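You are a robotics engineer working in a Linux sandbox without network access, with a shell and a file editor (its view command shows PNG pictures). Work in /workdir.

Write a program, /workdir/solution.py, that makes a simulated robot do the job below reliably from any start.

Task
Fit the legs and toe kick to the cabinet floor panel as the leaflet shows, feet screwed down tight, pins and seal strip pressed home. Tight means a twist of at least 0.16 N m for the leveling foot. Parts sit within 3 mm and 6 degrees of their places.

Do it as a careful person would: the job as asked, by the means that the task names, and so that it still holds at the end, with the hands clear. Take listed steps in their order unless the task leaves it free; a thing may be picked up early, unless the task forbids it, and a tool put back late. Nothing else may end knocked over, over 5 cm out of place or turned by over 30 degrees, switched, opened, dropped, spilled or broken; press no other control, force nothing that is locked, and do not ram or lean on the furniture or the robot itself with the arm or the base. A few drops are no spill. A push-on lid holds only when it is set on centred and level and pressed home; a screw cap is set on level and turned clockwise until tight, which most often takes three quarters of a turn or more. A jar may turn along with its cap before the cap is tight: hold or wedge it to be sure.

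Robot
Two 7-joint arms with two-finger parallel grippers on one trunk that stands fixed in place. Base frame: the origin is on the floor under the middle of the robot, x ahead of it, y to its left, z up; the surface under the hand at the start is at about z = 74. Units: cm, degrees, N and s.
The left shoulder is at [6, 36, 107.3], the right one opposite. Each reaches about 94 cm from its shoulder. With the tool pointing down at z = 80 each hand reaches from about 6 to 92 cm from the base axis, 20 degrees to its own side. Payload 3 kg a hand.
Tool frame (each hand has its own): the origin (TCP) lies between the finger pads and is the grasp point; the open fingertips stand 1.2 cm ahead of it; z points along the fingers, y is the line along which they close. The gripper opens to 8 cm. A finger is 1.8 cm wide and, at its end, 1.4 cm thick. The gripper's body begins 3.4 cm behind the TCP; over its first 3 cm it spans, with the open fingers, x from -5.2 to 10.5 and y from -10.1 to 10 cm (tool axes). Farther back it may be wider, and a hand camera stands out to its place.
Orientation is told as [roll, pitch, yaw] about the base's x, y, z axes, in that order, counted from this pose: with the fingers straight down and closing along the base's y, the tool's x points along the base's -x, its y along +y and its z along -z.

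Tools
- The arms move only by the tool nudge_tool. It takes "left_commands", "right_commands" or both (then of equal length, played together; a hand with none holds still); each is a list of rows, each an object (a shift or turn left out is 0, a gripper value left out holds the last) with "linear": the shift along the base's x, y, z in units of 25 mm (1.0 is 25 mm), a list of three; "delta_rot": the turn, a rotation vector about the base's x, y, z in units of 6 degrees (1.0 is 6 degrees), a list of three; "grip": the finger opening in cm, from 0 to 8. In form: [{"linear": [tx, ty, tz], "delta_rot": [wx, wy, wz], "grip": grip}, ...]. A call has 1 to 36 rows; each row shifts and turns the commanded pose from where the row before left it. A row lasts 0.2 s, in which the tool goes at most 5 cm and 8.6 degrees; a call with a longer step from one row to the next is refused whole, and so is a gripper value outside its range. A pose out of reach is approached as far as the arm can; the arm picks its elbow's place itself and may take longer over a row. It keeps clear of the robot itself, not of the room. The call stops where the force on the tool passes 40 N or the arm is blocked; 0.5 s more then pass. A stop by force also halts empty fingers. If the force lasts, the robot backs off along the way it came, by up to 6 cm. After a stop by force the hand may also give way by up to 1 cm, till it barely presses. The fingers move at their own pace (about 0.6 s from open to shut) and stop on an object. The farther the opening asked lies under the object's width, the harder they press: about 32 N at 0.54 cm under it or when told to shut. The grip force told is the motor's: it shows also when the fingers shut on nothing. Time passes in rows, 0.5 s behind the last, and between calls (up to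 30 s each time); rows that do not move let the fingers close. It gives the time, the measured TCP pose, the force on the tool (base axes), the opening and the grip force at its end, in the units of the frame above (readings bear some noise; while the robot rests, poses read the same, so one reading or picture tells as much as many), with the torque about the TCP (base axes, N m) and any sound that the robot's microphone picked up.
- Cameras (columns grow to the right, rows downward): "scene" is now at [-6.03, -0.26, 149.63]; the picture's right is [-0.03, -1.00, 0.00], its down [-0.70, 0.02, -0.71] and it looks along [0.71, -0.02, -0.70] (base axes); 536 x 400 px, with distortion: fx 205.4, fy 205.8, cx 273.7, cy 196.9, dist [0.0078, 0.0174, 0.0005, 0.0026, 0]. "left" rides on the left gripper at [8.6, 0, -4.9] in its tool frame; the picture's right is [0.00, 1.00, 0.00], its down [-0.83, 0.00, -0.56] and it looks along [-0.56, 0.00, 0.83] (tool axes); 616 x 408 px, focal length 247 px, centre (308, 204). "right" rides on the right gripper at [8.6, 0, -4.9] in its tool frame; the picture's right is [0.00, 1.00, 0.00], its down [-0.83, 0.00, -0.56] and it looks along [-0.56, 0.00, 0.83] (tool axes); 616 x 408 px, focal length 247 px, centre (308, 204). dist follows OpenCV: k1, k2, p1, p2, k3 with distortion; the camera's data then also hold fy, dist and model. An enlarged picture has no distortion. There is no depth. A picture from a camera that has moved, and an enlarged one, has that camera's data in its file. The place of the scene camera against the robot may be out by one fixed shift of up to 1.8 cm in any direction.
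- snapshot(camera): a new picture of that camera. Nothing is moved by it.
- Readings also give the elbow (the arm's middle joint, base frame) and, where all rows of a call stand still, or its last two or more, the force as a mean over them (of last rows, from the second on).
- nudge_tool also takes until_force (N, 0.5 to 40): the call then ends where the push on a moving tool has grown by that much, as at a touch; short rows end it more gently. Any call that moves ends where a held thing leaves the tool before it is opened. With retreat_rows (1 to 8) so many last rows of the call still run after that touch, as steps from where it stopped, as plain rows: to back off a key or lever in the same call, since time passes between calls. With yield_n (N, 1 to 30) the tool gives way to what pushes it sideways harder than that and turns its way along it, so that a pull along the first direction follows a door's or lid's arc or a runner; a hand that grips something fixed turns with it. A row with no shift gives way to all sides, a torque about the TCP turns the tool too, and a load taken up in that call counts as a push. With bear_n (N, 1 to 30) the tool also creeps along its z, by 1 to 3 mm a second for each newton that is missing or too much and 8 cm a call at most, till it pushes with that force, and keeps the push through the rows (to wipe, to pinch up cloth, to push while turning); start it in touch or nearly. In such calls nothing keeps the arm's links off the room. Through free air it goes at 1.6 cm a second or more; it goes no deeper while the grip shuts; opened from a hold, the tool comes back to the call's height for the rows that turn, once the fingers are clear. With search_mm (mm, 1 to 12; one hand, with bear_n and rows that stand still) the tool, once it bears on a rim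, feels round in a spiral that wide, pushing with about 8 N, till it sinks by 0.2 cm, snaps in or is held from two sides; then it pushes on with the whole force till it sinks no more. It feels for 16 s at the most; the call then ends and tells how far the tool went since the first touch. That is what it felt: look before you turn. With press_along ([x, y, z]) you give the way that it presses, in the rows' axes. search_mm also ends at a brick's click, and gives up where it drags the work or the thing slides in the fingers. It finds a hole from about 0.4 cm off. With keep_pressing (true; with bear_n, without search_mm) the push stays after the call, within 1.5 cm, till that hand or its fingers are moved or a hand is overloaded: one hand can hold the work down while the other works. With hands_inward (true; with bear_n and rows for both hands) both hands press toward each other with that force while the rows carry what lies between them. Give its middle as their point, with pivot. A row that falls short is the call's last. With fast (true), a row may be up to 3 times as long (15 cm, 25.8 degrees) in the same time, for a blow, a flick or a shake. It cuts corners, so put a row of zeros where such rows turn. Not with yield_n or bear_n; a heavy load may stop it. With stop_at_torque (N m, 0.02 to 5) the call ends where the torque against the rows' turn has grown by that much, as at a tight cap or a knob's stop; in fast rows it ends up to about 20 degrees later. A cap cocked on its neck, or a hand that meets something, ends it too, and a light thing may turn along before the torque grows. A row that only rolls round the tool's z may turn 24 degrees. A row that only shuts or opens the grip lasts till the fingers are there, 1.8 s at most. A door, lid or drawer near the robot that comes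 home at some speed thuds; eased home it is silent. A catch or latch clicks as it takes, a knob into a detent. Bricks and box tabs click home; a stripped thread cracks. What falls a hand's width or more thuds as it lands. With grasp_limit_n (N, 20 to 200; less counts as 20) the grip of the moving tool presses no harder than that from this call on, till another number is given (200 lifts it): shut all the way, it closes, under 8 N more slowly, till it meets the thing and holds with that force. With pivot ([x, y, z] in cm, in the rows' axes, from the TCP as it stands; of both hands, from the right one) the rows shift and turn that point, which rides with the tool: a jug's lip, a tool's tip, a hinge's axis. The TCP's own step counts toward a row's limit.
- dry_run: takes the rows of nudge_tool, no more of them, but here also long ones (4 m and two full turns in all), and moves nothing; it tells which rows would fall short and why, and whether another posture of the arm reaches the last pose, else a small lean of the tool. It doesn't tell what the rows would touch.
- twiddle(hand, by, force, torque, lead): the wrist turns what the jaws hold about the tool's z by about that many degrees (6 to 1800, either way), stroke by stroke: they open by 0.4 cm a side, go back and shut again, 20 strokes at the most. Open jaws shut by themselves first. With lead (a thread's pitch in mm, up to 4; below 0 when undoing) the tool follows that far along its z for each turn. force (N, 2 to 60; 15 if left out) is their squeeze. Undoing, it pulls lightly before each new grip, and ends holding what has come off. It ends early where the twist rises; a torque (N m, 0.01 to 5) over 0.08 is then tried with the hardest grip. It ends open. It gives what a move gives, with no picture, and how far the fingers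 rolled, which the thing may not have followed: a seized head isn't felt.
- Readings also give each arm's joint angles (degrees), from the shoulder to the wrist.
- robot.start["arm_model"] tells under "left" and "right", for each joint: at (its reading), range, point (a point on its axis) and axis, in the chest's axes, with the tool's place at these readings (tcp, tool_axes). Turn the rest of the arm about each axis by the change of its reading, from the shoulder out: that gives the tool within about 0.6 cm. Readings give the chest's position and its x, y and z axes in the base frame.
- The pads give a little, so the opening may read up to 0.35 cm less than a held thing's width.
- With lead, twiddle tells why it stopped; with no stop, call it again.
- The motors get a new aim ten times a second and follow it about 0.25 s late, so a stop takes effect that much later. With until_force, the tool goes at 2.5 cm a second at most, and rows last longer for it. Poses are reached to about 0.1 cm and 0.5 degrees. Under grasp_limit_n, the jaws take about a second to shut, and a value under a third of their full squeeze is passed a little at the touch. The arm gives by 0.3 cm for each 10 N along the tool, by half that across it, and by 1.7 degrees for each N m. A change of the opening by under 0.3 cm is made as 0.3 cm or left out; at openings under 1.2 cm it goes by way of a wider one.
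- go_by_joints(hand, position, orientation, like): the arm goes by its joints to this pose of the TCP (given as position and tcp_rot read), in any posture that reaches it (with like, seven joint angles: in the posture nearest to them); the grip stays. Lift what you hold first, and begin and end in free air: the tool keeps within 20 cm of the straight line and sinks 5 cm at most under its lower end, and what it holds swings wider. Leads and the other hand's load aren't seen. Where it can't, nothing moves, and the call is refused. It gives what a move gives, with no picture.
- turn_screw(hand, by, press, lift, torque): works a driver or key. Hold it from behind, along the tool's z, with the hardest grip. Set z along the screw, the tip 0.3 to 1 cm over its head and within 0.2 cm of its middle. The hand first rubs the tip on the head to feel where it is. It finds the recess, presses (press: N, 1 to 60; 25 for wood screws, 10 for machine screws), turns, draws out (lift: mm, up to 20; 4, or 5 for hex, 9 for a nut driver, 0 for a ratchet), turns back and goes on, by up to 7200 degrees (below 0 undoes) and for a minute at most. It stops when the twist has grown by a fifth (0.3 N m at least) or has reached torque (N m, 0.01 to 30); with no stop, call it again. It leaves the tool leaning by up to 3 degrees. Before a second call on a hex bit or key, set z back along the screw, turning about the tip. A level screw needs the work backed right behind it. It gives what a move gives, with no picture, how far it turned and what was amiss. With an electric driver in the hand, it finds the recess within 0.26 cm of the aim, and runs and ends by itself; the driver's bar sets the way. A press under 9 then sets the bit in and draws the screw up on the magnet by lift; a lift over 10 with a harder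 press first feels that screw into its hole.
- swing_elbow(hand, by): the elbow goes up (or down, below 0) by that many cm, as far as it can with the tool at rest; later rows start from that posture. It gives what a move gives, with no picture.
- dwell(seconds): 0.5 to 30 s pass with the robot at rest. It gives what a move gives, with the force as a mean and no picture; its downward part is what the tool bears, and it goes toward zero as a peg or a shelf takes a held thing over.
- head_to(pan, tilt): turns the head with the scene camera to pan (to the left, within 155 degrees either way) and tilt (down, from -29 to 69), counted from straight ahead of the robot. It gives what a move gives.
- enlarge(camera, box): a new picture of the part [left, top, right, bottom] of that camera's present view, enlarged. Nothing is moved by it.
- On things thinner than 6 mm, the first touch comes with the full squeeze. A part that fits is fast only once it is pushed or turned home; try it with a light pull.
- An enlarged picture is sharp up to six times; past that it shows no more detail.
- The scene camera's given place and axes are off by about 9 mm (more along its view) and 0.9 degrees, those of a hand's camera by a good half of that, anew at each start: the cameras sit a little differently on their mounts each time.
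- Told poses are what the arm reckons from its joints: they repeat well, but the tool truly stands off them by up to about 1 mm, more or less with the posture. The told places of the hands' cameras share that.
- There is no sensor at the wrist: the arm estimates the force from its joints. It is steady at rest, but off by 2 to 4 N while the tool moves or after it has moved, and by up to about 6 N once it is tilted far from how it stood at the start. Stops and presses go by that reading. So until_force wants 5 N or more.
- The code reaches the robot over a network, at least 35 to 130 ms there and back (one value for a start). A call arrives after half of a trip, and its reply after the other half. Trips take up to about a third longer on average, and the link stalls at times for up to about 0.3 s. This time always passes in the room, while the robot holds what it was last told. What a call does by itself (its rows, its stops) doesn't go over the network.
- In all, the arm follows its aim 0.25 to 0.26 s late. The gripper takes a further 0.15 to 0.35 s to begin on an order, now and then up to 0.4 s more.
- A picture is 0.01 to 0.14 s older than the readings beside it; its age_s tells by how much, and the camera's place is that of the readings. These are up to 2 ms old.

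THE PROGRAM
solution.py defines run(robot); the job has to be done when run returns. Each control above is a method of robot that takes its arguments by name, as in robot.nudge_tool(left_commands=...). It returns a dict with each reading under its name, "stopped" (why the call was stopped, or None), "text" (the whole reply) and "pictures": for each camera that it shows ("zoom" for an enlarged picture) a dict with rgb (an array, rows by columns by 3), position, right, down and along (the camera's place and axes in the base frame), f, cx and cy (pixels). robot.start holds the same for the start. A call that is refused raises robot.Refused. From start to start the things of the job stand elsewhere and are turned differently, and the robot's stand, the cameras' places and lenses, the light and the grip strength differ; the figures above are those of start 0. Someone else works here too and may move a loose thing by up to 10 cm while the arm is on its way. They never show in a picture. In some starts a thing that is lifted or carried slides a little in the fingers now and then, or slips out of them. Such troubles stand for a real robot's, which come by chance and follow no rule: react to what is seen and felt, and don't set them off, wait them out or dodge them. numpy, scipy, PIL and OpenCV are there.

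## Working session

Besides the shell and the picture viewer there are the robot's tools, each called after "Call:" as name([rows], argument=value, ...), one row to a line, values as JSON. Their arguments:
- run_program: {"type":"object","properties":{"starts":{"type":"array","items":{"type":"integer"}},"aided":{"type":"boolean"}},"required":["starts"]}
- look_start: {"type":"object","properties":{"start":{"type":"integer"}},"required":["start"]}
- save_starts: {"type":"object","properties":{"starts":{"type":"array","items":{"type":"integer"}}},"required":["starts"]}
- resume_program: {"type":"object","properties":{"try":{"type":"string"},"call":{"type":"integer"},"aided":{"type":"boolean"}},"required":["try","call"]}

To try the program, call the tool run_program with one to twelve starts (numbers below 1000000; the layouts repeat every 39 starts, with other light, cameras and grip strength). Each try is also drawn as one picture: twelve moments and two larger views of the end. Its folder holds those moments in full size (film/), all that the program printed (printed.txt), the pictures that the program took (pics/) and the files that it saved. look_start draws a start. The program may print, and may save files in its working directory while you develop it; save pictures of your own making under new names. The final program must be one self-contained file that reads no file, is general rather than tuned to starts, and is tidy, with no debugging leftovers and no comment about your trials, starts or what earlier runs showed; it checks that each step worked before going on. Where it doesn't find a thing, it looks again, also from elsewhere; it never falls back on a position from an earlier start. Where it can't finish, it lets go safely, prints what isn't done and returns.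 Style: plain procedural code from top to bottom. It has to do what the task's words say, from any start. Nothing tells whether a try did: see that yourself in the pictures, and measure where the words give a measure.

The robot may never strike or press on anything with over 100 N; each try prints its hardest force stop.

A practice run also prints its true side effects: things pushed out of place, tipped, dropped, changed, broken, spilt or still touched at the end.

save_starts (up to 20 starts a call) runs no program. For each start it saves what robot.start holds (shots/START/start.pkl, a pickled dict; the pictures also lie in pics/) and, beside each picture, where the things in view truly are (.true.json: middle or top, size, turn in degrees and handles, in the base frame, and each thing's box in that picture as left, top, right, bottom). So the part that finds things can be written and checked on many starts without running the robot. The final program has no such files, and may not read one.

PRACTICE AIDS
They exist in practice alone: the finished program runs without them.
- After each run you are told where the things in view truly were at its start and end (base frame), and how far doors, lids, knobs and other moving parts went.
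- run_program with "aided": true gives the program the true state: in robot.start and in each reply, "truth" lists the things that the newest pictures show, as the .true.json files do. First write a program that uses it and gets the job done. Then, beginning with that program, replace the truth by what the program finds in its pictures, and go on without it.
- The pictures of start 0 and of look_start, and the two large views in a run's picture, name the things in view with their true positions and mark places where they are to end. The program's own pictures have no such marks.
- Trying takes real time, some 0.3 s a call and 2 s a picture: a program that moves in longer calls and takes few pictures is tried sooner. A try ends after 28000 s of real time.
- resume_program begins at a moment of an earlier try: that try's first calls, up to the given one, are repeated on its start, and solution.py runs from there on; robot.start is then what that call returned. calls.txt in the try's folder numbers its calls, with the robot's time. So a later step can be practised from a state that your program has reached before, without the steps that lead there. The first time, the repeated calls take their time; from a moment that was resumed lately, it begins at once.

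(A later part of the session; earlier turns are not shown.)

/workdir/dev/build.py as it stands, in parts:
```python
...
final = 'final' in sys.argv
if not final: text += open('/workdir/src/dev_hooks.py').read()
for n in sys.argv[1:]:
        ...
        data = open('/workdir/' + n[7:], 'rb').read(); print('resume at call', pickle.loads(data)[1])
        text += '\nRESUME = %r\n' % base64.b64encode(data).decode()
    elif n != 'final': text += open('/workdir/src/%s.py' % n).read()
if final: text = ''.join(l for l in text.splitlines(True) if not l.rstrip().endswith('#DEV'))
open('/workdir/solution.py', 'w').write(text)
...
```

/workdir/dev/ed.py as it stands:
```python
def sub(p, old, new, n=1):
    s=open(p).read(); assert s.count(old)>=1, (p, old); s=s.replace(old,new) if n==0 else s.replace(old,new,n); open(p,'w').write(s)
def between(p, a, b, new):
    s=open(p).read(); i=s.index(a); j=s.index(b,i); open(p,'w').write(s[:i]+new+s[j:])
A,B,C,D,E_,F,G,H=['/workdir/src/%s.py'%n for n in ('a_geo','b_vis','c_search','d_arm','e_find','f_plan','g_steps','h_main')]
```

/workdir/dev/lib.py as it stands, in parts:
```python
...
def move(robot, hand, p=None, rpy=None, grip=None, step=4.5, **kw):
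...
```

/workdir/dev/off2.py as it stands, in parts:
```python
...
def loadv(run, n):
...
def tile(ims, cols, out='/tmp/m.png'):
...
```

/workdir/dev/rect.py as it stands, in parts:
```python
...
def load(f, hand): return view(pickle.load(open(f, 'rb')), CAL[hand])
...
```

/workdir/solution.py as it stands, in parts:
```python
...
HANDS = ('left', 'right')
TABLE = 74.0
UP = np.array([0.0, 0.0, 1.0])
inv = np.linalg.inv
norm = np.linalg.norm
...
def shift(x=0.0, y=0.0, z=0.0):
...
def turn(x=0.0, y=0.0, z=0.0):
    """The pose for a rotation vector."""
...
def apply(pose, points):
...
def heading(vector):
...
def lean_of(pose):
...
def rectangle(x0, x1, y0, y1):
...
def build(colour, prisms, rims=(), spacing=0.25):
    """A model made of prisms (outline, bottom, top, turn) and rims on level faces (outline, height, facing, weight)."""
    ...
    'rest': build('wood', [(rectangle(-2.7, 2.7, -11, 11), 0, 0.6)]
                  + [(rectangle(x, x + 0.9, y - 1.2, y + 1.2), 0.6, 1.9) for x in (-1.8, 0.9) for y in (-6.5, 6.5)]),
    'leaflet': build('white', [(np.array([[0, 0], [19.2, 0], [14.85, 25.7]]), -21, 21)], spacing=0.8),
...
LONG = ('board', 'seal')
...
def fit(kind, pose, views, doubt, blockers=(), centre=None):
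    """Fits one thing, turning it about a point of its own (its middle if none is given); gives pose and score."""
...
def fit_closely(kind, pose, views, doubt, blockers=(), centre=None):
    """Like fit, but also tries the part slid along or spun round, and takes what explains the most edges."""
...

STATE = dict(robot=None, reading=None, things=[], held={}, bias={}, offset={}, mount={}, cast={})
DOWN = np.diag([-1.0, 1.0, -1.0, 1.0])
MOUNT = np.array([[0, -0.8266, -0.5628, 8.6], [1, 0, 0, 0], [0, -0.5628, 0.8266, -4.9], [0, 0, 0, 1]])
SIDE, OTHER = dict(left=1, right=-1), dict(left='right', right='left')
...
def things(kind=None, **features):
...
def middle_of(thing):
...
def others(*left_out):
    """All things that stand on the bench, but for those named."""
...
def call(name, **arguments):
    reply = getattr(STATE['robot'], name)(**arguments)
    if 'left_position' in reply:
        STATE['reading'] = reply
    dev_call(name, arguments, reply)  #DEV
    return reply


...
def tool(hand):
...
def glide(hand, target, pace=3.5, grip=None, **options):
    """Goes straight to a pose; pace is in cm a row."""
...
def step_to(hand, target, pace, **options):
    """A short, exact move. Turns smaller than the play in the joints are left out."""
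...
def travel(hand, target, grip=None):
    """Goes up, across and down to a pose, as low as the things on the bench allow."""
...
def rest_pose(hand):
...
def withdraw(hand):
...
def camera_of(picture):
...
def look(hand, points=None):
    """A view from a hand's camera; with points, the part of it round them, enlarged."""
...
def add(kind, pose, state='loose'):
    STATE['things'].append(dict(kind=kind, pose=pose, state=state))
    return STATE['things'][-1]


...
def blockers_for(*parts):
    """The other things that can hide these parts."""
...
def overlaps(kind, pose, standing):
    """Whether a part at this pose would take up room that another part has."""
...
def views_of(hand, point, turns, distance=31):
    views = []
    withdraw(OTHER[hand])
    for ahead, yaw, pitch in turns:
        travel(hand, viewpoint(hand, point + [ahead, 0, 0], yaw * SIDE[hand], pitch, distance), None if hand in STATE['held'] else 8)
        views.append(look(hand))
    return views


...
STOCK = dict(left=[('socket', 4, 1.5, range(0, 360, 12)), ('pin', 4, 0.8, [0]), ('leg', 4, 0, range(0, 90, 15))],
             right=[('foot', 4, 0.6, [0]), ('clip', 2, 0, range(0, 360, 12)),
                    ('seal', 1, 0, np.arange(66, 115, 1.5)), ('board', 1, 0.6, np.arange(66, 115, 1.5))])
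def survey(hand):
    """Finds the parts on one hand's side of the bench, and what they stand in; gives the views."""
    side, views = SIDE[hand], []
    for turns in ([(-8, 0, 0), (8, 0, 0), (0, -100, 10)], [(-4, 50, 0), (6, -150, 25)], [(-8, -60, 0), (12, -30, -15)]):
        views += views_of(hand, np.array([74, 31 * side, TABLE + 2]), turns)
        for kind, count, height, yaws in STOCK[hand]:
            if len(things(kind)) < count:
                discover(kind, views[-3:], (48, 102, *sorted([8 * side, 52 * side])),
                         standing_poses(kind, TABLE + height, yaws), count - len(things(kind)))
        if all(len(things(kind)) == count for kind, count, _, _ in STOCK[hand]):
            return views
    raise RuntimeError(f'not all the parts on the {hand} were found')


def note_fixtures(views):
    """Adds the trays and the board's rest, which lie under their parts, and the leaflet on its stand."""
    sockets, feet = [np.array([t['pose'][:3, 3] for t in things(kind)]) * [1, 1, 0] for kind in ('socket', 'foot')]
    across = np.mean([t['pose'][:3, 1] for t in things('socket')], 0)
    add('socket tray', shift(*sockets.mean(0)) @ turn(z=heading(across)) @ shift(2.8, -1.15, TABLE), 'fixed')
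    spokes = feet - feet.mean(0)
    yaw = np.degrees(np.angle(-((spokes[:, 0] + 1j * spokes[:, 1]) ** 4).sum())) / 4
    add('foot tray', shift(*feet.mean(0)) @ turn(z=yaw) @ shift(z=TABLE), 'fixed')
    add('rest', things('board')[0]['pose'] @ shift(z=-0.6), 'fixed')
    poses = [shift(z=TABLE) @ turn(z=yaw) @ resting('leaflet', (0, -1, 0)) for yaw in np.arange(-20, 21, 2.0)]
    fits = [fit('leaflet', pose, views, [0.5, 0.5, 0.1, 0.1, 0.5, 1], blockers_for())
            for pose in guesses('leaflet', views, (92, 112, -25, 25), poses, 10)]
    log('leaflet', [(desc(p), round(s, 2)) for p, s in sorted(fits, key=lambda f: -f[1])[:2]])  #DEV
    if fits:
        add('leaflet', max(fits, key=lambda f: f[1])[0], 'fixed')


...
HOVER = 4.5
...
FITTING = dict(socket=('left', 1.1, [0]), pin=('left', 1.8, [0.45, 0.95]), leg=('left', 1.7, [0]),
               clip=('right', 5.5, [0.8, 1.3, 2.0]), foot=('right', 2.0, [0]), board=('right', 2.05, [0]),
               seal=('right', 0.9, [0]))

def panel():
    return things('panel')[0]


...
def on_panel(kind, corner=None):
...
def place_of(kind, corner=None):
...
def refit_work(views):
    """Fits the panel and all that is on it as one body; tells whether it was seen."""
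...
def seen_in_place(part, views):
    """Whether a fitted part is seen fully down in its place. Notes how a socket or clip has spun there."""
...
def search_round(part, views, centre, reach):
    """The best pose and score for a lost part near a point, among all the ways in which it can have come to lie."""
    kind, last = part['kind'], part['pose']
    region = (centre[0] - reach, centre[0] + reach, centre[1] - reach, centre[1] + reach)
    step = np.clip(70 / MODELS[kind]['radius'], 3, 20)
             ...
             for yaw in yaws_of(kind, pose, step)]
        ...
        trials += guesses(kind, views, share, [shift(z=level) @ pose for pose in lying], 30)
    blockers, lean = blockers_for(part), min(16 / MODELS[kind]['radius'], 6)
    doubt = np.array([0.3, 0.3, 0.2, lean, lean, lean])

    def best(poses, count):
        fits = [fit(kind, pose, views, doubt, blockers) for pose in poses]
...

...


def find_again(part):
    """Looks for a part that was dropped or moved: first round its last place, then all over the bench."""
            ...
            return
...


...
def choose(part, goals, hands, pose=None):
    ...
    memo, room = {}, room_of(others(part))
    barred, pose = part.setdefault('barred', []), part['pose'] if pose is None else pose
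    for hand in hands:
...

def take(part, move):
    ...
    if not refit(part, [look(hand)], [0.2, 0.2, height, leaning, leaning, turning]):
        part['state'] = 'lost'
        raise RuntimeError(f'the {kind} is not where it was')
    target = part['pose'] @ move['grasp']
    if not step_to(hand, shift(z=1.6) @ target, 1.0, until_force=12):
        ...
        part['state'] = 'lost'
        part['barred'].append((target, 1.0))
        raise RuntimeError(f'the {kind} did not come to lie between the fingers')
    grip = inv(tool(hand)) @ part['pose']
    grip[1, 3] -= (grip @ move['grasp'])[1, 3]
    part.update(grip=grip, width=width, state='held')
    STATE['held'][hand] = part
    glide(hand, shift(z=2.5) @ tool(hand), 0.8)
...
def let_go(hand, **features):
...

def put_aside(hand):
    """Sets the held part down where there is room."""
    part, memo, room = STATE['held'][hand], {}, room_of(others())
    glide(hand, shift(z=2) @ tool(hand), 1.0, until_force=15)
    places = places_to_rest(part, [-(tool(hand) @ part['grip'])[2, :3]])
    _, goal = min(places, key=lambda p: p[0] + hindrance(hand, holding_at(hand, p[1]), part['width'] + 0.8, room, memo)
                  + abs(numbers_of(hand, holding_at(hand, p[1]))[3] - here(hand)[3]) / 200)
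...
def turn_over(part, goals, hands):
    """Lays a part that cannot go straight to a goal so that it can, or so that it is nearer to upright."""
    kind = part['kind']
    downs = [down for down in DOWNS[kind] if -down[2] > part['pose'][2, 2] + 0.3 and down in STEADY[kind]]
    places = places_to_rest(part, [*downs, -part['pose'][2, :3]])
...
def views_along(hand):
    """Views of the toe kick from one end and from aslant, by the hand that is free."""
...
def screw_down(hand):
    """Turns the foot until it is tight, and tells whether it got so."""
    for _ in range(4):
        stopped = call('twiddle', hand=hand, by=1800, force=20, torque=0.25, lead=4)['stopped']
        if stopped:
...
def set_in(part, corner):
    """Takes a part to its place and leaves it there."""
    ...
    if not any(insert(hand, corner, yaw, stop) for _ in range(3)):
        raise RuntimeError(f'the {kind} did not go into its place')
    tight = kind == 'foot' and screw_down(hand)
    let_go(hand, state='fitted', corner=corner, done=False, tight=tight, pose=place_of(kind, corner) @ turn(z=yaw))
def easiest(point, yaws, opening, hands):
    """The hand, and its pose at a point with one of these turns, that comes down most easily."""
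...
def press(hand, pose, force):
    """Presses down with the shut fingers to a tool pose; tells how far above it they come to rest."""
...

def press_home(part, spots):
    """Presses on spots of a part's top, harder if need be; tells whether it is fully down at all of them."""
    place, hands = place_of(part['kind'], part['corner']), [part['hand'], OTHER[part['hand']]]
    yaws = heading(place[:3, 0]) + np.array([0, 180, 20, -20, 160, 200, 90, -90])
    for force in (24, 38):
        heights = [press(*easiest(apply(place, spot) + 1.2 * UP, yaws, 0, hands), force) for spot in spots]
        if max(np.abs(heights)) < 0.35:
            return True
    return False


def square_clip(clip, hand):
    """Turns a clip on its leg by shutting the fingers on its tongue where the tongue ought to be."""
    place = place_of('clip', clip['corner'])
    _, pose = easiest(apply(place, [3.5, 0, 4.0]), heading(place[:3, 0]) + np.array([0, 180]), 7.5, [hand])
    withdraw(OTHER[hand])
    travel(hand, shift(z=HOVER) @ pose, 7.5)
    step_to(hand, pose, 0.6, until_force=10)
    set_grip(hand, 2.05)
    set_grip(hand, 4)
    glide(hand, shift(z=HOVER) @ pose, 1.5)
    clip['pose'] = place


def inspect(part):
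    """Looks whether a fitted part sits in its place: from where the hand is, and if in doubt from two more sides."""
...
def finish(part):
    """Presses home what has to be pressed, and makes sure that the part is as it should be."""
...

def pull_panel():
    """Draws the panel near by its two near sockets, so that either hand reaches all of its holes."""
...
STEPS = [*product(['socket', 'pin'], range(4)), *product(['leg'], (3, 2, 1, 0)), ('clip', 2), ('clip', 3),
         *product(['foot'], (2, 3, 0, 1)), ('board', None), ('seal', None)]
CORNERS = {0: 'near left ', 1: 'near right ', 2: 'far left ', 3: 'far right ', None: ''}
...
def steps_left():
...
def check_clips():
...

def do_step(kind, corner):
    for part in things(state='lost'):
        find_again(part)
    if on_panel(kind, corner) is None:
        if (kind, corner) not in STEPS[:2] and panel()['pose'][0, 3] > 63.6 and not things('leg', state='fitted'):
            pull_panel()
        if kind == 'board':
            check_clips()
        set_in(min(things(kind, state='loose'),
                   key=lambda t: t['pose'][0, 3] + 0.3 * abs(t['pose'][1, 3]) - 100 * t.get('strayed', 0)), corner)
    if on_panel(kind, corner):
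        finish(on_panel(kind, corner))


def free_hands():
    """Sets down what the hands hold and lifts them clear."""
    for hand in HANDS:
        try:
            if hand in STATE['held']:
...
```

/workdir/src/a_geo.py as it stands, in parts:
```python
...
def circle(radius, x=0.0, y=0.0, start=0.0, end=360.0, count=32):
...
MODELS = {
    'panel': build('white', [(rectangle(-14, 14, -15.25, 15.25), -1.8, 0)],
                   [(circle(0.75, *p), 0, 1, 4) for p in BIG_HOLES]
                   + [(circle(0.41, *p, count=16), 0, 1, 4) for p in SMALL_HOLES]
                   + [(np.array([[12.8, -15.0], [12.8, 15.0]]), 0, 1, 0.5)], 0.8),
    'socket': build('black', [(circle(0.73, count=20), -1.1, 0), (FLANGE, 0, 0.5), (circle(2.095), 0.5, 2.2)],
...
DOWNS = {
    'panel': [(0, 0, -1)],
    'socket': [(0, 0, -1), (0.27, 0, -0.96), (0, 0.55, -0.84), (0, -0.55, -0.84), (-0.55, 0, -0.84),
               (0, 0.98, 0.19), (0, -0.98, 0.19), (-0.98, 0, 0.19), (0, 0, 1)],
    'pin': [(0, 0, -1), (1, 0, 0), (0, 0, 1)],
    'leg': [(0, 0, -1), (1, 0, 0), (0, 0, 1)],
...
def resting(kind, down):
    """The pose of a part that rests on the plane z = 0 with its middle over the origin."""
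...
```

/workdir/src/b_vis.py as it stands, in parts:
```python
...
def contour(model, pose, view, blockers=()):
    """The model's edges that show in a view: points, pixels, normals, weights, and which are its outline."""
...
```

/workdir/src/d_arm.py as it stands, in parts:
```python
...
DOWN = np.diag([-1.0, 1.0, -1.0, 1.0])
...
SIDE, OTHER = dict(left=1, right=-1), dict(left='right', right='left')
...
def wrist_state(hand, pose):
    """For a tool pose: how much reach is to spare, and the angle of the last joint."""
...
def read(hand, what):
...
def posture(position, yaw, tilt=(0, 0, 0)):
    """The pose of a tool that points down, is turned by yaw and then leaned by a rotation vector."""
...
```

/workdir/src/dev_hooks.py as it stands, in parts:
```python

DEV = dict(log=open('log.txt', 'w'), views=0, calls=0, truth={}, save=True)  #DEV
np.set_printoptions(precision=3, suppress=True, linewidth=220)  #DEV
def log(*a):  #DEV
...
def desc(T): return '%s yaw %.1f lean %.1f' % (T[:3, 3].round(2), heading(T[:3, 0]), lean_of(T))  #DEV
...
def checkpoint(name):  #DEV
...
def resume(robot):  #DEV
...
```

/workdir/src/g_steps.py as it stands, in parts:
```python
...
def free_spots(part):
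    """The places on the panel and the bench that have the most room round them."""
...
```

```bash
cd /workdir && cat runs/016_start4/log.txt | cut -c1-250 | tail -n +33 | grep -v "view"
```

```text
[387 1125]     . r 6 {'until_force': 8} [74.18  0.15 83.18] [-0.2 -0.1 90.7] F [-1.5 -1.7 -1.1] g 1.59 34.1 
[387 1125] board 0 -0.15 [-0.014 -0.004 -0.052] [ 0.2 -0.1  0.3]
[388 1127]     . r 1  [74.18  0.15 83.18] [-0.2 -0.1 90.7] F [-1.9 -0.1  0.8] g 2.49 0.0 
[389 1128]     . r 5  [74.2   0.15 87.64] [-0.2 -0.1 90.7] F [-1.  -1.2 -1.4] g 2.49 0.2 
[390 1134]     . r 23  [ 48.01 -37.97 103.03] [ 0.1  0.  -0.3] F [-2.3  0.  -1.1] g 2.49 0.1 
[391 1137]     . l 11  [63.24 17.24 96.66] [  0.1 -22.  -45. ] F [ 0.7 -1.3  0.6] g 8.0 0.1 
[393 1140]     . l 11  [73.3  22.02 96.16] [ -0.1 -24.1 -90.1] F [-0.9 -1.6  2.6] g 8.0 0.0 
[394 1140] refit work by [-0.067 -0.04  -0.037] [-0.   0.   0.1] score 0.58 1
[394 1140] in place board None [-0.07 -0.   -0.02] yaw -0.2 lean 0.4 score 0.746 ('toe kick board', [73.8, 0.3, 79.9], -89.0, 0, [75.8, 84.1])
[394 1140] CHECKPOINT sealNone_0 call 394
[394 1140] choose seal right cost 1.137 [ 72.7 -27.9  75.9  -0.3  -0.4   0.    0. ] [74.1  0.1 85.2 90.9  0.4  0.  -0. ] open 3.5
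[395 1151]     . l 19  [ 48.01  38.05 103.05] [ 0.1 -0.2  0.1] F [-0.7 -0.9  2.2] g 8.0 0.2 
[396 1155]     . r 19  [ 72.63 -27.86  80.4 ] [-0.5 -0.2 -0.2] F [-0.5 -0.9  2.1] g 3.51 0.0 
[397 1155] refit seal by [-5.75   0.918  0.081] [ 0.1 -0.1 -0.2] score 0.756
[397 1155] TROUBLE the seal is not where it was
[398 1158]     . r 6  [ 72.67 -27.9   92.04] [-0.5 -0.2 -0.2] F [-1.  -1.1 -0.5] g 3.51 0.1 
[398 1158] CHECKPOINT sealNone_1 call 398
[399 1159]     . r 3  [ 67.2  -27.85  91.73] [ 0.  -0.1  0. ] F [-1.2 -1.2 -0.2] g 7.97 0.1 
[401 1163]     . r 14  [ 72.04 -30.56  92.46] [ 0.  10.5 75. ] F [-3.2 -0.3  1. ] g 7.97 0.0 
[403 1168]     . r 20  [ 69.19 -23.77  91.78] [ -0.3  -0.1 -50.2] F [-1.9 -0.8  0.4] g 7.97 0.0 
[404 1168] refit work by [0.133 0.144 0.048] [ 0.   0.  -0.7] score 0.564 1
[404 1168] search seal 44 [('[ 65.79 -26.8   74.06] yaw 89.6 lean 0.4', np.float64(0.75)), ('[ 65.79 -26.8   74.06] yaw 89.6 lean 0.4', np.float64(0.75)), ('[ 65.79 -26.8   74.06] yaw 89.6 lean 0.4', np.float64(0.75))]
[404 1168] found again seal [ 65.79 -26.8   74.06] yaw 89.6 lean 0.4 0.755 ('cabinet leg', [70.0, -11.0, 79.9], -92.0, 0, [76.3, 83.5])
[404 1168] choose seal right cost 0.789 [ 65.8 -26.8  76.   -0.4  -0.4   0.    0. ] [74.3  0.2 85.2 90.2 -0.  -0.   0. ] open 3.5
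[405 1198]     . r 15  [ 65.74 -26.71  80.49] [-0.1 -0.1 -0.1] F [-0.9 -1.1  0.9] g 3.51 0.1 
[406 1198] refit seal by [-0.08  -0.015  0.063] [ 0.1  0.4 -0. ] score 0.747
[407 1202]     . r 3 {'until_force': 12} [ 65.76 -26.81  77.7 ] [-0.1  0.4 -0.6] F [-1.5 -1.5  1.5] g 3.51 0.0 
[408 1203]     . r 4 {'until_force': 10} [ 65.74 -26.9   76.03] [-0.1  0.4 -0.6] F [-2.8 -0.5  2.2] g 3.51 0.0 
[409 1204]     . r 1  [ 65.68 -26.9   76.02] [-0.1  0.4 -0.7] F [-2.4 -1.2  3.2] g 2.09 34.0 
[410 1206]     . r 4  [ 65.71 -26.91  78.51] [-0.1  0.4 -0.7] F [-1.  -0.3 -2.1] g 2.09 34.2 
[411 1211]     . r 20  [74.21  0.19 87.  ] [-0.2  0.1 90. ] F [-0.5 -3.2  1.1] g 2.09 33.9 
[412 1214]     . l 13  [63.34 17.25 96.67] [  0.  -21.9 -44.7] F [-0.3 -0.8  1.6] g 8.0 0.1 
[414 1217]     . l 11  [73.5  22.05 96.14] [ -0.1 -23.9 -90.2] F [ 0.1 -1.9  2.7] g 8.0 0.0 
[415 1217] held seal by [-0.039 -0.007  0.022] [ 0.2 -0.5 -0.7] score 0.593 1
[415 1217] refit work by [-0.103 -0.133 -0.02 ] [-0.   0.   0.6] score 0.569 1
[415 1217] in place board None [-0.1  -0.02  0.1 ] yaw -0.2 lean 0.3 score 0.806 ('toe kick board', [73.8, 0.3, 79.9], -89.0, 0, [75.8, 84.1])
[416 1224]     . r 1 {'until_force': 14} [74.12  0.08 86.74] [ 0.5  0.5 89.9] F [-2.2 -1.3 -0.2] g 2.09 33.9 
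[416 1224] seal 1.4 [0.009 0.024 1.434] [0.  0.2 0.1]
[417 1225]     . r 2 {'until_force': 14} [74.11  0.11 86.45] [ 0.5  0.5 89.9] F [0.  1.2 0.6] g 2.09 34.0 
[417 1225] seal 1.1 [-0.001  0.054  1.144] [0.  0.2 0.1]
[418 1228]     . r 11 {'until_force': 14} [74.16  0.09 85.34] [ 0.1  0.3 90. ] F [ 0.2 -1.5  7.9] g 2.09 34.1 
[418 1228] seal -0.4 [0.049 0.034 0.034] [ 0.2 -0.2  0.2]
[419 1230]     . r 1  [74.15  0.09 85.34] [ 0.1  0.3 90. ] F [ 0.1 -0.5  1.6] g 2.99 0.0 
[420 1231]     . r 5  [74.05  0.05 89.43] [ 0.6  0.8 90. ] F [-1.4 -2.7 -1.5] g 2.99 0.1 
[421 1236]     . l 19  [ 48.01  37.87 103.03] [ 0.1 -0.2 -0.3] F [-0.1 -0.3  1.1] g 8.0 0.1 
[422 1237]     . r 1  [74.09  0.05 89.4 ] [ 0.6  0.8 90. ] F [-0.9 -0.3 -0.2] g 0.0 26.7 
[423 1238]     . r 2  [74.19  0.08 88.36] [-0.3  0.  90.8] F [-1.1 -1.7  0.5] g 0.0 27.3 
[424 1239]     . r 4 {'until_force': 10} [74.09  0.17 86.7 ] [-0.3 -0.1 90.8] F [-0.9 -1.6  2.3] g 0.0 26.1 
[425 1242]     . r 13 {'until_force': 24} [74.15  0.14 85.8 ] [-0.4 -0.1 90.9] F [-4.4 -3.5 17.9] g 0.0 26.6 {'heard': 'snap'}
[425 1242] pressed 24 0.009
[426 1244]     . r 1  [74.01  0.15 87.16] [ 0.1 -0.1 90.9] F [-2.1 -0.1 -0.8] g 0.0 26.3 
[427 1246]     . r 7  [ 74.28 -10.87  88.38] [ 0.  -0.1 90.9] F [-1.4  0.8  0.5] g 0.0 26.4 
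[428 1247]     . r 4 {'until_force': 10} [ 74.26 -10.83  86.79] [ 0.1 -0.1 90.9] F [ 0.3 -1.2  0.9] g 0.0 26.5 
[429 1250]     . r 14 {'until_force': 24} [ 74.4  -10.86  85.77] [-0.1 -0.1 90.9] F [-4.3 -3.9 18.5] g 0.0 26.5 
[429 1250] pressed 24 -0.021
[430 1251]     . r 1  [ 74.18 -10.88  87.29] [ 0.2 -0.1 90.8] F [-1.7 -1.7  1.2] g 0.0 26.0 
[431 1256]     . r 21  [ 48.   -38.   103.05] [ 0.   0.2 -0.3] F [-0.2 -0.1 -0.9] g 0.0 25.8 
[432 1258]     . l 1  [ 48.02  37.86 103.03] [ 0.  -0.1 -0.4] F [-0.6 -1.5  0.8] g 0.0 24.9 
[433 1262]     . l 20  [73.96 11.18 88.27] [0.1 0.1 1. ] F [-0.6 -1.7  1.9] g 0.0 24.9 
[434 1264]     . l 3 {'until_force': 10} [73.96 11.11 86.82] [0.2 0.1 1. ] F [ 0.4 -1.   2.2] g 0.0 24.9 
[435 1267]     . l 14 {'until_force': 24} [74.11 11.15 85.93] [0. 0. 1.] F [-5.3  2.  21.7] g 0.0 24.5 
[435 1267] pressed 24 0.139
[436 1268]     . l 1  [73.82 11.08 87.08] [0.2 0.1 1. ] F [ 1.3 -0.2  0. ] g 0.0 25.0 
[437 1272]     . l 16  [63.27 17.3  96.66] [ -0.1 -22.  -45.1] F [ 1.  -0.9  0. ] g 7.95 0.1 
[439 1275]     . l 11  [73.26 21.9  96.18] [  0.1 -24.  -90.2] F [ 0.8 -1.9  2.3] g 7.95 0.0 
[440 1275] refit work by [0.019 0.    0.035] [-0.   0.  -0.1] score 0.566 1
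[440 1275] in place seal None [ 0.14 -0.05 -0.07] yaw -179.9 lean 0.8 score 0.546 ('toe kick board', [73.7, 0.3, 79.9], -90.0, 0, [75.8, 84.1])
[441 1284]     . l 19  [ 48.    38.01 103.01] [0.  0.  0.2] F [ 0.3 -1.4  0.9] g 7.95 0.0 
[442 1288]     . r 16  [ 66.27 -22.53  85.54] [ 0.   0.2 -0.3] F [-1.8 -0.6  1.3] g 8.0 0.1 
[444 1292]     . r 15  [ 68.76 -22.95  85.97] [ 0.2 10.1 80.1] F [-3.  -1.2 -1.5] g 8.0 0.0 
[446 1297]     . r 21  [ 48.02 -37.95 103.03] [-0.3 -0.4  0.1] F [-0.3 -1.5  0.1] g 8.0 0.0 
[447 1303]     . l 25  [73.91 20.81 89.09] [  0.1 -40.1 -90.1] F [ 1.1 -0.7  0.7] g 7.95 0.1 
[449 1306]     . l 10  [72.98  9.59 89.23] [  0.   14.8 -89.6] F [-0.8  0.   2.2] g 7.95 0.0 
[451 1309]     . l 11  [71.05 16.57 89.43] [  0.3 -24.7 -70.3] F [ 1.4 -1.3  1.5] g 7.95 0.1 
[453 1314]     . l 20  [ 47.98  38.05 102.96] [-0.2 -0.2  0. ] F [-0.6  0.1 -0.1] g 7.95 0.2 
[454 1319]     . r 23  [52.76 10.97 89.49] [ 0.2  0.4 60.1] F [-0.3 -1.   0.2] g 6.18 0.0 
[455 1321]     . r 6 {'until_force': 10} [52.84 10.95 85.09] [ 0.2  0.3 60.1] F [-2.  -2.2  0.8] g 6.18 0.0 
[456 1334]     . r 0 {'hand': 'right', 'by': 120, 'force': 20, 'torque': 0.18, 'lead': 4} [52.79 11.   85.09] [ 0.2  0.3 53.8] F [-0.5 -1.2 -1. ] g 7.1 0.0 {'stopped': 'the twist at the wrist rose to the torque asked for', 'fingers rolled': '2.0', 's
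[456 1334] torque test 0.18 None [0.01, -0.05, 0.06] ('cabinet leg', [52.8, 11.3, 79.9], -92.0, 0, [76.3, 83.5]) ('cabinet floor panel', [62.4, 0.2, 74.9], -89.0, 0, [74.0, 75.8])
[457 1348]     . r 0 {'hand': 'right', 'by': 120, 'force': 20, 'torque': 0.35, 'lead': 4} [52.75 10.99 85.09] [ 0.1  0.4 42.5] F [ 0.5 -1.4 -1. ] g 7.16 0.1 {'stopped': 'the twist at the wrist rose to the torque asked for', 'fingers rolled': '8.0', '
[457 1348] torque test 0.35 None [0.26, -0.07, -0.12] ('cabinet leg', [52.8, 11.2, 79.9], -93.0, 0, [76.3, 83.5]) ('cabinet floor panel', [62.4, 0.2, 74.9], -89.0, 0, [74.0, 75.8])
[458 1361]     . r 0 {'hand': 'right', 'by': 120, 'force': 20, 'torque': 0.5, 'lead': 4} [52.74 11.02 85.08] [ 0.2  0.4 34.5] F [ 0.  -2.  -0.9] g 6.99 0.1 {'stopped': 'the twist at the wrist rose to the torque asked for', 'fingers rolled': '2.0', 's
[458 1361] torque test 0.5 None [0.2, -0.14, -0.03] ('cabinet leg', [52.8, 11.2, 79.9], -93.0, 0, [76.3, 83.5]) ('cabinet floor panel', [62.4, 0.2, 74.9], -89.0, 0, [74.0, 75.8])
[459 1377]     . r 0 {'hand': 'right', 'by': 120, 'force': 20, 'torque': 0.7, 'lead': 4} [52.71 11.06 85.07] [ -0.2   0.6 -10.7] F [-0.7 -1.2 -0.4] g 7.08 0.0 {'stopped': 'the twist at the wrist rose to the torque asked for', 'fingers rolled': '31.0'
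[459 1377] torque test 0.7 None [0.17, -0.26, -0.1] ('cabinet leg', [52.8, 11.2, 79.9], -89.0, 0, [76.3, 83.5]) ('cabinet floor panel', [62.4, 0.2, 74.9], -89.0, 0, [74.0, 75.8])
[460 1378]     . r 5  [52.77 11.06 93.06] [ -0.2   0.6 -10.7] F [-1.3 -1.3 -1.4] g 7.08 0.0 
[461 1384]     . r 22  [ 47.92 -37.98 103.07] [ 0.2  0.  -0.3] F [-0.5  0.   0.5] g 7.08 0.1 
[461 1384] real 528.999 left []
```

```bash
cd /workdir && ls runs/016_start4/v*.pkl | tail -3; cat > /tmp/t1.py <<'E'
exec(open('/workdir/dev/off2.py').read())
n=len(glob.glob('/workdir/runs/016_start4/v*.pkl'))+200
ims=[]
for k in range(n-5,n+1):
    v=loadv('016_start4',k); im=cv2.resize(v['raw'],(616,408)) 
    if k in (n-4,n-3):
        rest=[t for t in v['things'] if t['kind']=='rest'][0]
        for P in contour(MODELS['rest'],rest['pose'],v)[1]: cv2.circle(im,tuple(np.rint(P*8).astype(int)),5,(0,255,0),-1,cv2.LINE_AA,3)
    ims.append(im)
tile(ims,2)
E
python3 /tmp/t1.py
```

```text
runs/016_start4/v219.pkl
runs/016_start4/v220.pkl
runs/016_start4/v221.pkl
```

View /tmp/m.png

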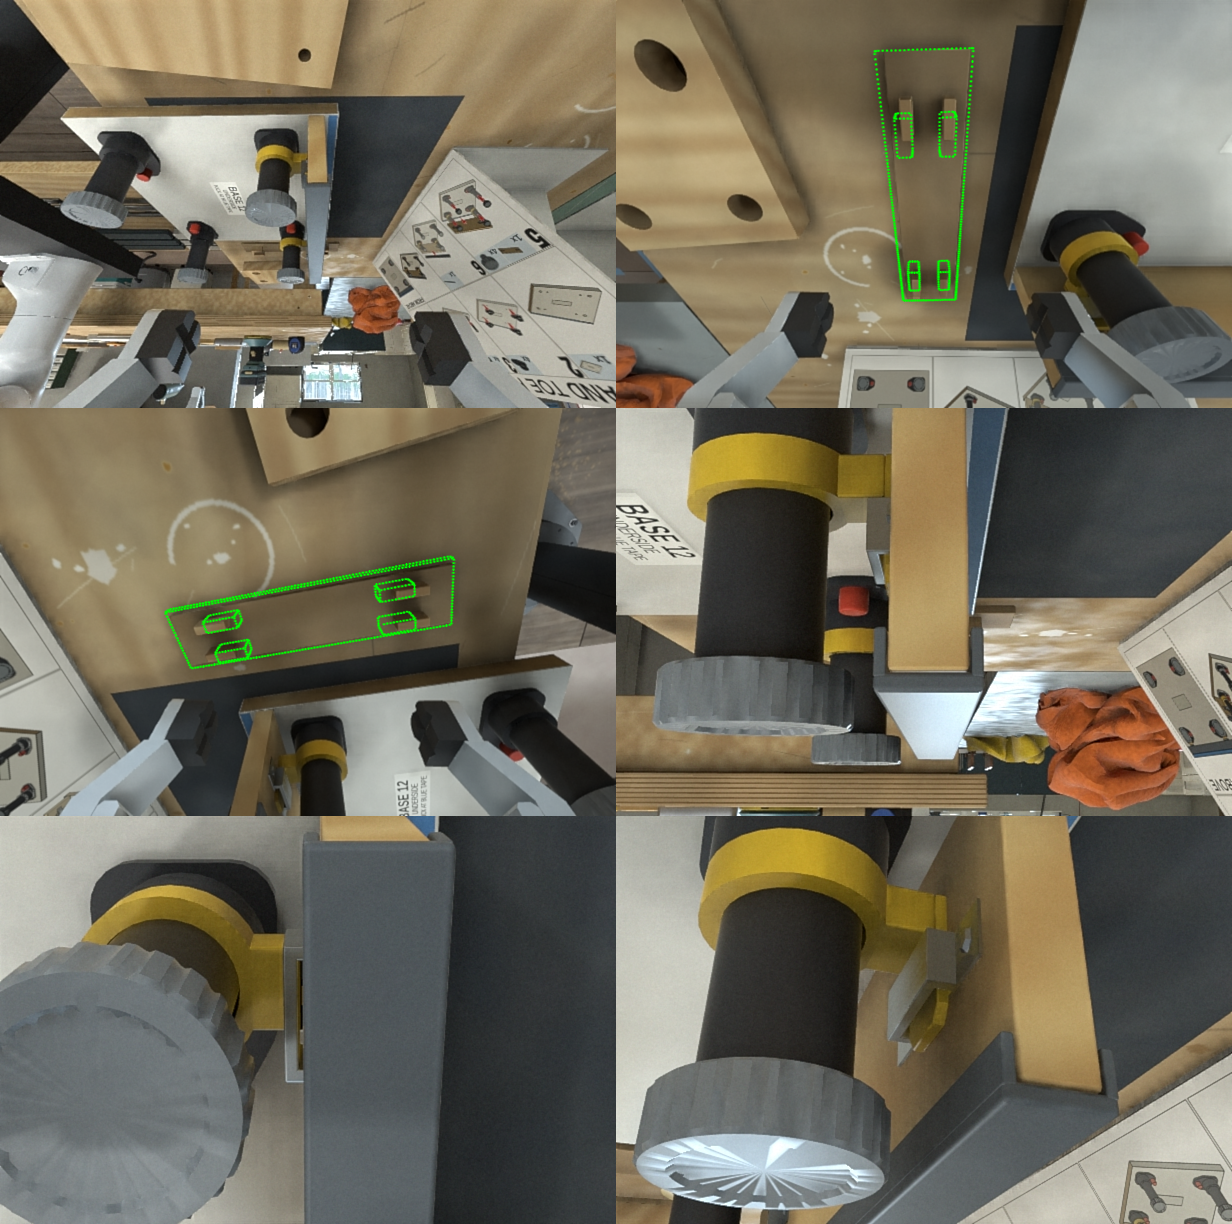

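```bash
cd /workdir && grep -h "heard" runs/012_start*/log.txt | sed 's/.*{\(.until_force[^}]*\)}.*F \(\[[^]]*\]\).*heard/\1 \2 heard/' | cut -c1-120 | head -20; python3 - <<'E'
exec(open('/workdir/dev/ed.py').read())
sub(A,"[(rectangle(x, x + 0.9, y - 1.2, y + 1.2), 0.6, 1.9) for x in (-1.8, 0.9) for y in (-6.5, 6.5)]","[(rectangle(x, x + 0.7, y - 1.3, y + 1.3), 0.6, 1.9) for x in (-1.6, 0.9) for y in (-7.2, 7.2)]")
sub(D,"        STATE['reading'] = reply\n","        STATE['reading'] = reply\n    STATE['snaps'] += 'snap' in str(reply.get('heard'))\n")
sub(D,"held={}, bias={}","held={}, snaps=0, bias={}")
sub(G,"force=20, torque=0.25, lead=4","force=20, torque=0.3, lead=4")
between(G,"def press_home(part, spots):","def square_clip",'''def press_home(part, spots):
    """Presses on spots of a part's top, harder if no snap is heard; tells whether it is fully down at all of them."""
    place, hands = place_of(part['kind'], part['corner']), [part['hand'], OTHER[part['hand']]]
    yaws = heading(place[:3, 0]) + np.array([0, 180, 20, -20, 160, 200, 90, -90])
    for force in (24, 38):
        heights = [press(*easiest(apply(place, spot) + 1.2 * UP, yaws, 0, hands), force) for spot in spots]
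        if STATE['snaps'] > part['snaps'] and max(heights) < 0.45:
            return True
    return max(np.abs(heights)) < 0.35


def tighten(foot):
    """Takes hold of a foot that stands in its leg and screws it down; tells whether it got tight."""
    hand, pose = easiest(apply(foot['pose'], [0, 0, 1.45]), range(0, 360, 30), 6.2, HANDS[::-1])
    withdraw(OTHER[hand])
    travel(hand, shift(z=HOVER) @ pose, 6.2)
    step_to(hand, pose, 0.8, until_force=10)
    foot.update(tight=screw_down(hand), hand=hand, pose=place_of('foot', foot['corner']))
    glide(hand, shift(z=HOVER) @ tool(hand), 1.5)
    return foot['tight']


''')
sub(G,"    part.update(grip=grip, width=width, state='held')\n","    part.update(grip=grip, width=width, state='held', snaps=STATE['snaps'], adopted=False)\n")
between(G,"    kind = part['kind']\n    fast = {","def pull_panel",'''    kind, fast = part['kind'], True
    if kind == 'foot':
        fast = part['tight'] or tighten(part)
    if kind in ('pin', 'seal'):
        fast = press_home(part, [(0, y, 1.2) for y in ((0, -11, 11) if kind == 'seal' else (0,))])
    inspect(part)
    if not fast:
        raise RuntimeError(f'the {kind} is not fast')
    part['done'] = True


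def adopt(part, corner):
    """Counts a part as set in its place if that is where it was found again."""
    kind, place = part['kind'], place_of(part['kind'], corner)
    error = inv(place) @ part['pose']
    highest = dict(pin=1.1, foot=2.1, seal=0.7).get(kind, 0.38)
    askew = kind in ('socket', 'clip', 'board') and abs(heading(error[:3, 0])) > 40
    if norm(error[:2, 3]) < 0.3 and -0.4 < error[2, 3] < highest and lean_of(error) < 6 and not askew:
        height = max(error[2, 3], 0) if kind == 'foot' else 0
        part.update(state='fitted', corner=corner, done=False, tight=False, adopted=True, hand=FITTING[kind][0],
                    pose=place @ shift(z=height) @ turn(z=heading(error[:3, 0])))


''')
sub(G,"""        raise RuntimeError(f'the {kind} did not go into its place')
""","""        put_aside(hand)
        for mate in things(MATES[kind], state='fitted'):
            if corner in (None, mate['corner']):
                inspect(mate, at_hand=False)
        raise RuntimeError(f'the {kind} did not go into its place')
""")
sub(G,"""

def panel():""","""MATES = dict(socket='panel', pin='socket', leg='socket', clip='leg', foot='leg', board='clip', seal='board')


def panel():""")
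between(G,"def inspect(part):","    part['state'] = 'lost'\n    raise RuntimeError(f\"the {part['kind']} does not sit",'''def inspect(part, at_hand=True):
    """Looks whether a fitted part sits in its place: from where the hand is, and if in doubt from two more sides."""
    hand = part['hand']
    for first in (True, False):
        if first and part['kind'] in LONG:
            withdraw('right')
            views = views_along('left')
        elif first and at_hand:
            views = [look(hand)]
        else:
            turns = [(0, -30, -12), (0, -110, 15)] if first else [(0, 10, 0), (0, -70, 10)]
            views = views_of(hand, middle_of(part), turns, 22)
        if refit_work(views) and seen_in_place(part, views):
            return
''')
# blacklist
sub(G,"""        part['state'] = 'lost'
        raise RuntimeError(f'the {kind} is not where it was')""","""        part['state'] = 'lost'
        part['missed'].append(middle_of(part))
        raise RuntimeError(f'the {kind} is not where it was')""")
sub(G,"""        part['barred'].append((target, 1.0))
""","""        part['barred'].append((target, 1.0))
        part['missed'].append(middle_of(part))
""")
sub(G,"barred, pose = part.setdefault('barred', []), part['pose'] if pose is None else pose","barred, pose = part['barred'], part['pose'] if pose is None else pose")
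sub(E_,"dict(kind=kind, pose=pose, state=state))","dict(kind=kind, pose=pose, state=state, barred=[], missed=[]))")
between(G,"    def best(poses, count):","def find_again",'''    def best(fits, count):
        rated = [(pose, score - 0.05 * sum(norm(apply(pose, MODELS[kind]['middle']) - miss) < 0.8
                                           for miss in part['missed']))
                 for pose, score in fits if not overlaps(kind, pose, others(part))]
        return sorted(rated, key=lambda f: -f[1])[:count]

    fits = best([fit(kind, pose, views, doubt, blockers) for pose in trials], 6)
    fits = best([fit(kind, pose, views, doubt, blockers) for pose, _ in fits], 2) + fits[:1]
    fits = best([fit_closely(kind, pose, views, 0.5 * doubt, blockers) for pose, _ in fits], 3)
    log('search', kind, len(trials), [(desc(p), round(float(s), 2)) for p, s in fits])  #DEV
    return fits[0] if fits else (None, 0.0)


''')
sub(G,"    blockers, lean = blockers_for(part), min(16","    trials = [pose for pose in trials if not overlaps(kind, pose, others(part))]\n    blockers, lean = blockers_for(part), min(16")
sub(E_,"""    raise RuntimeError(f'not all the parts on the {hand} were found')
""","""    for kind, count, _, _ in STOCK[hand]:
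        if not things(kind):
            raise RuntimeError(f'no {kind} was found')
        for _ in range(count - len(things(kind))):
            add(kind, shift(74, 31 * side, TABLE), 'lost')
    return views
""")
sub(E_,"np.array([t['pose'][:3, 3] for t in things(kind)]) * [1, 1, 0] for kind in ('socket', 'foot')]","np.array([t['pose'][:3, 3] for t in things(kind, state='loose')]) * [1, 1, 0]\n                     for kind in ('socket', 'foot')]")
sub(E_,"for t in things('socket')], 0)","for t in things('socket', state='loose')], 0)")
sub(H,"""    views = []
    for hand in HANDS[::-1]:
""","""    views = []
    STATE['things'] = []
    for hand in HANDS[::-1]:
        STATE['offset'][hand], STATE['mount'][hand] = np.zeros(3), np.eye(4)
""")
between(H,"def do_step","XXXX" if 0 else "def free_hands",'''def do_step(kind, corner):
    for part in things(state='lost'):
        find_again(part)
    for part in things(kind, state='loose', adopted=False):
        if on_panel(kind, corner) is None:
            adopt(part, corner)
    if on_panel(kind, corner) is None:
        if (kind, corner) not in STEPS[:2] and panel()['pose'][0, 3] > 63.6 and not things('leg', state='fitted'):
            pull_panel()
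        if kind == 'board':
            check_clips()
        set_in(min(things(kind, state='loose'),
                   key=lambda t: t['pose'][0, 3] + 0.3 * abs(t['pose'][1, 3]) - 100 * t.get('strayed', 0)), corner)
    if on_panel(kind, corner):
        finish(on_panel(kind, corner))


''')
s=open(H).read(); s=s[:s.index("def free_hands")]+'''def lift_clear(hand):
    """Lets go of what a hand holds and lifts it clear; an arm that has stretched through is bent again."""
    if hand in STATE['held']:
        let_go(hand, state='lost')
    if tool(hand)[2, 3] < 93:
        glide(hand, shift(z=93 - tool(hand)[2, 3]) @ tool(hand))
    if read(hand, 'joint angles')[3] < 27:
        call('go_by_joints', hand=hand, position=list(rest_pose(hand)[:3, 3]), orientation=[0, 0, 0],
             like=[0, -20, 0, 135, 0, 65, 0])


def succeeds(action, *arguments):
    """Does an action; tells whether it went through, and prints what went wrong if not."""
    try:
        action(*arguments)
    except (RuntimeError, STATE['robot'].Refused) as trouble:
        print(trouble)
        log('TROUBLE', trouble)  #DEV
        return False
    return True


def free_hands():
    for hand in HANDS:
        if hand in STATE['held']:
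            succeeds(put_aside, hand)
        succeeds(lift_clear, hand)


def run(robot):
    STATE.update(robot=robot, reading=robot.start)
    for hand in HANDS:
        STATE['bias'][hand] = (camera_of(robot.start['pictures'][hand]) @ inv(MOUNT))[:3, 3] - read(hand, 'position')
        STATE['offset'][hand] = np.zeros(3)
    ready = any(succeeds(get_ready) for _ in range(3))
    tries = dict.fromkeys(STEPS, 0)
    while ready and steps_left() and tries[steps_left()[0]] < 7:
        step = steps_left()[0]
        checkpoint('%s%s_%d' % (*step, tries[step]))  #DEV
        tries[step] += 1
        if not succeeds(do_step, *step):
            free_hands()
    for hand in HANDS:
        succeeds(withdraw, hand)
    log('real', time.time() - DEV['t0'], 'cpu', time.process_time(), 'left', steps_left())  #DEV
    missing = ', '.join(CORNERS[corner] + kind for kind, corner in steps_left())
    print(f'Not done: {missing}.' if missing else 'Done.')
'''
open(H,'w').write(s)
sub('src/dev_hooks.py',"save=True)","save=True, t0=time.time())")
open('src/x_resume.py','w').write('''
_run = run
def run(robot):
    global get_ready
    resume(robot)
    bias = dict(STATE['bias']); offset = dict(STATE['offset'])
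    for t in things(): t.setdefault('barred', []); t.setdefault('missed', [])
    def get_ready(): STATE['bias'], STATE['offset'] = bias, offset
    class R:
        Refused = robot.Refused
        start = dict(STATE['reading'], pictures={h: dict(position=[0,0,0], right=[1,0,0], down=[0,1,0], along=[0,0,1]) for h in HANDS})
        def __getattr__(self, n): return getattr(robot, n)
    _run(R())
''')
sub('dev/build.py',"        text += '\\nRESUME = %r\\n' % base64.b64encode(data).decode()","        text += '\\nRESUME = %r\\n' % base64.b64encode(data).decode() + open('/workdir/src/x_resume.py').read()")
E
python3 dev/build.py h_main final && python3 -m pyflakes solution.py 2>&1 | head; python3 dev/build.py h_main
```

```text
'until_force': 24 [-4.7  3.  21. ] heard': 'snap'}
'until_force': 24 [-6.3  5.  20.8] heard': 'snap'}
'until_force': 24 [-4.5  2.6 17.4] heard': 'snap'}
'until_force': 24 [-3.8  2.7 17.1] heard': 'snap'}
'until_force': 24 [-1.5 -0.1  4.6] heard': 'snap'}
'until_force': 24 [ 0.3 -0.7  0.9] heard': 'snap'}
'until_force': 24 [-5.4 -1.4 20.8] heard': 'snap'}
'until_force': 24 [-0.1  0.3  5.3] heard': 'snap'}
'until_force': 24 [-6.   3.5 22.1] heard': 'snap'}
'until_force': 24 [-3.8  3.6 18.8] heard': 'snap'}
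'until_force': 24 [-7.1  6.3 17.5] heard': 'snap'}
'until_force': 24 [-0.2  0.1  0. ] heard': 'snap'}
1593 lines
python3.13: No module named pyflakes
1652 lines
```

```bash
cd /workdir && cat > dev/mock.py <<'E'
# logic test with a kinematic stand-in for the robot and for vision; troubles are thrown in at random
exec(open('/workdir/dev/off2.py').read())
import random, io, traceback
seed=int(sys.argv[1]); P=float(sys.argv[2]); random.seed(seed)
DEV['log']=open('/tmp/mock%d.log'%seed,'w'); checkpoint=lambda n: log('CP',n)
dev_call=lambda *a:None; truth_of=lambda p:None
class Mock:
    class Refused(Exception): pass
    def __init__(s):
        s.T={h:posture([48,38*SIDE[h],103],0) for h in HANDS}; s.g={h:8.0 for h in HANDS}; s.n=0; s.width=0
        s.start=dict(s.read(),pictures={h:dict(zip(('right','down','along','position'),(s.T[h]@MOUNT)[:3].T)) for h in HANDS})
    def read(s,**k):
        r=dict(time=s.n,stopped=None); s.n+=1
        for h in HANDS:
            r.update({h+'_position':s.T[h][:3,3].copy(),h+'_tcp_rot':Rotation.from_matrix((s.T[h]@DOWN)[:3,:3]).as_euler('xyz',degrees=True),h+'_joint angles':[0,0,0,90,0,0,wrist_state(h,s.T[h])[1]],h+'_opening':s.g[h]})
        r.update(k); return r
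    def nudge_tool(s,left_commands=None,right_commands=None,**o):
        k={}
        for h,rows in (('left',left_commands),('right',right_commands)):
            if rows is None: continue
            assert 1<=len(rows)<=36
            if o.get('until_force',0) in (24,38): k['heard']='snap'; rows=[dict(linear=[0,0,-1/2.5])]
            if o.get('until_force') in (9,8,14) and random.random()<P: rows=rows[:1]
            for r in rows:
                l=np.array(r.get('linear',[0,0,0]))*2.5; w=np.array(r.get('delta_rot',[0,0,0]))*6
                assert norm(l)<=5 and norm(w)<=8.6,(l,w)
                s.T[h]=shift(*(s.T[h][:3,3]+l))@turn(*w)@shift(*-s.T[h][:3,3])@s.T[h]
                if 'grip' in r: assert 0<=r['grip']<=8; s.g[h]=r['grip'] or s.width; s.width=0
                assert wrist_state(h,s.T[h])[0]>-0.3,('reach',s.T[h][:3,3])
            if h in STATE['held'] and random.random()<P/8: k['stopped']='the held thing left the tool'
        return s.read(**k)
    def twiddle(s,**k): return s.read(stopped='torque' if random.random()>P else 'other')
    def dry_run(s,**k): return dict(text='')
    def go_by_joints(s,**k): return s.read()
robot=Mock()
_take=take
def take(part,move): robot.width=move['width'] if random.random()>P/2 else 0; _take(part,move)
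def look(hand):
    for holder, part in STATE['held'].items(): part['pose'] = tool(holder) @ part['grip']
def fit_group(*a,**k): return np.eye(4), (0.6 if random.random()>P/2 else 0.1)
def fit_closely(kind,pose,*a): return pose,(0.6 if random.random()>P/2 else 0.1)
def search_panel(v): return panel()['pose'],0.6
def search_round(part,views,centre,reach):
    kind=part['kind']
    if 'corner' in part and norm(part['pose'][:3,3]-place_of(kind,part['corner'])[:3,3])<0.5: return part['pose'],0.6
    for _ in range(100):
        spot=random.choice(free_spots(part)); down=random.choice(DOWNS[kind]) if kind not in LONG else (0,0,-1)
        p=shift(*spot)@shift(random.uniform(-2,2),random.uniform(-2,2))@turn(z=random.uniform(0,360) if kind not in LONG else 90)@resting(kind,down)
        if kind in LONG: p=HOME[kind]
        if not overlaps(kind,p,others(part)): break
    log('LIES',kind,down,desc(p)); return p,0.6
def get_ready():
    s,n=pickle.load(open('/workdir/runs/012_start%d/cp_socket0.pkl'%random.choice((2,4,5)),'rb'))
    for t in s['things']: add(t['kind'],t['pose'],t['state'])
    global HOME; HOME={k:things(k)[0]['pose'] for k in LONG}
t=time.time(); run(robot); print('calls',robot.n,'s',round(time.time()-t))
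E
(python3 dev/mock.py 1 0 2>&1 | tail -5) & (timeout 550 python3 dev/mock.py 2 0.15 2>&1 | tail -40); wait
```

```text
the socket lies where no hand can take it
the socket lies where no hand can take it
the socket lies where no hand can take it
Not done: near left socket, near right socket, far left socket, far right socket, near left pin, near right pin, far left pin, far right pin, far right leg, far left leg, near right leg, near left leg, far left clip, far right clip, far left foot, far right foot, near left foot, near right foot, board, seal.
calls 23 s 29
the socket did not come to lie between the fingers
the socket did not come to lie between the fingers
the socket did not come to lie between the fingers
the socket lies where no hand can take it
the socket lies where no hand can take it
the socket lies where no hand can take it
the socket lies where no hand can take it
Not done: near left socket, near right socket, far left socket, far right socket, near left pin, near right pin, far left pin, far right pin, far right leg, far left leg, near right leg, near left leg, far left clip, far right clip, far left foot, far right foot, near left foot, near right foot, board, seal.
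calls 33 s 55
```

```bash
cd /workdir && sed -i "s/s.g\[h\]=r\['grip'\] or s.width; s.width=0/s.g[h]=r['grip'] or s.width; s.width*=r['grip']>0/" dev/mock.py && grep LIES /tmp/mock[12].log | cut -c1-150; (python3 dev/mock.py 1 0 2>&1 | tail -5) & (timeout 550 python3 dev/mock.py 2 0.15 2>&1 | tail -40); wait
```

```text
/tmp/mock1.log:[0 10] LIES socket (-0.98, 0, 0.19) [64.49  0.41 78.28] yaw -43.3 lean 101.0
/tmp/mock1.log:[0 20] LIES socket (0, -0.98, 0.19) [62.32 10.97 78.28] yaw -109.5 lean 101.0
/tmp/mock2.log:[0 10] LIES socket (-0.55, 0, -0.84) [71.    6.75 77.12] yaw -150.8 lean 33.2
/tmp/mock2.log:[0 20] LIES socket (0, 0, 1) [70.81  6.68 78.  ] yaw -35.6 lean 180.0
/tmp/mock2.log:[0 30] LIES socket (0, -0.98, 0.19) [63.84  9.03 78.28] yaw -158.2 lean 101.0
Done.
calls 287 s 8
the pin slipped out of the fingers
the leg is not where it was
the clip is not where it was
the clip did not come to lie between the fingers
the clip lies where no hand can take it
the clip lies where no hand can take it
the clip lies where no hand can take it
the clip lies where no hand can take it
the clip lies where no hand can take it
Not done: far left clip, far right clip, far left foot, far right foot, near left foot, near right foot, board, seal.
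calls 210 s 8
```

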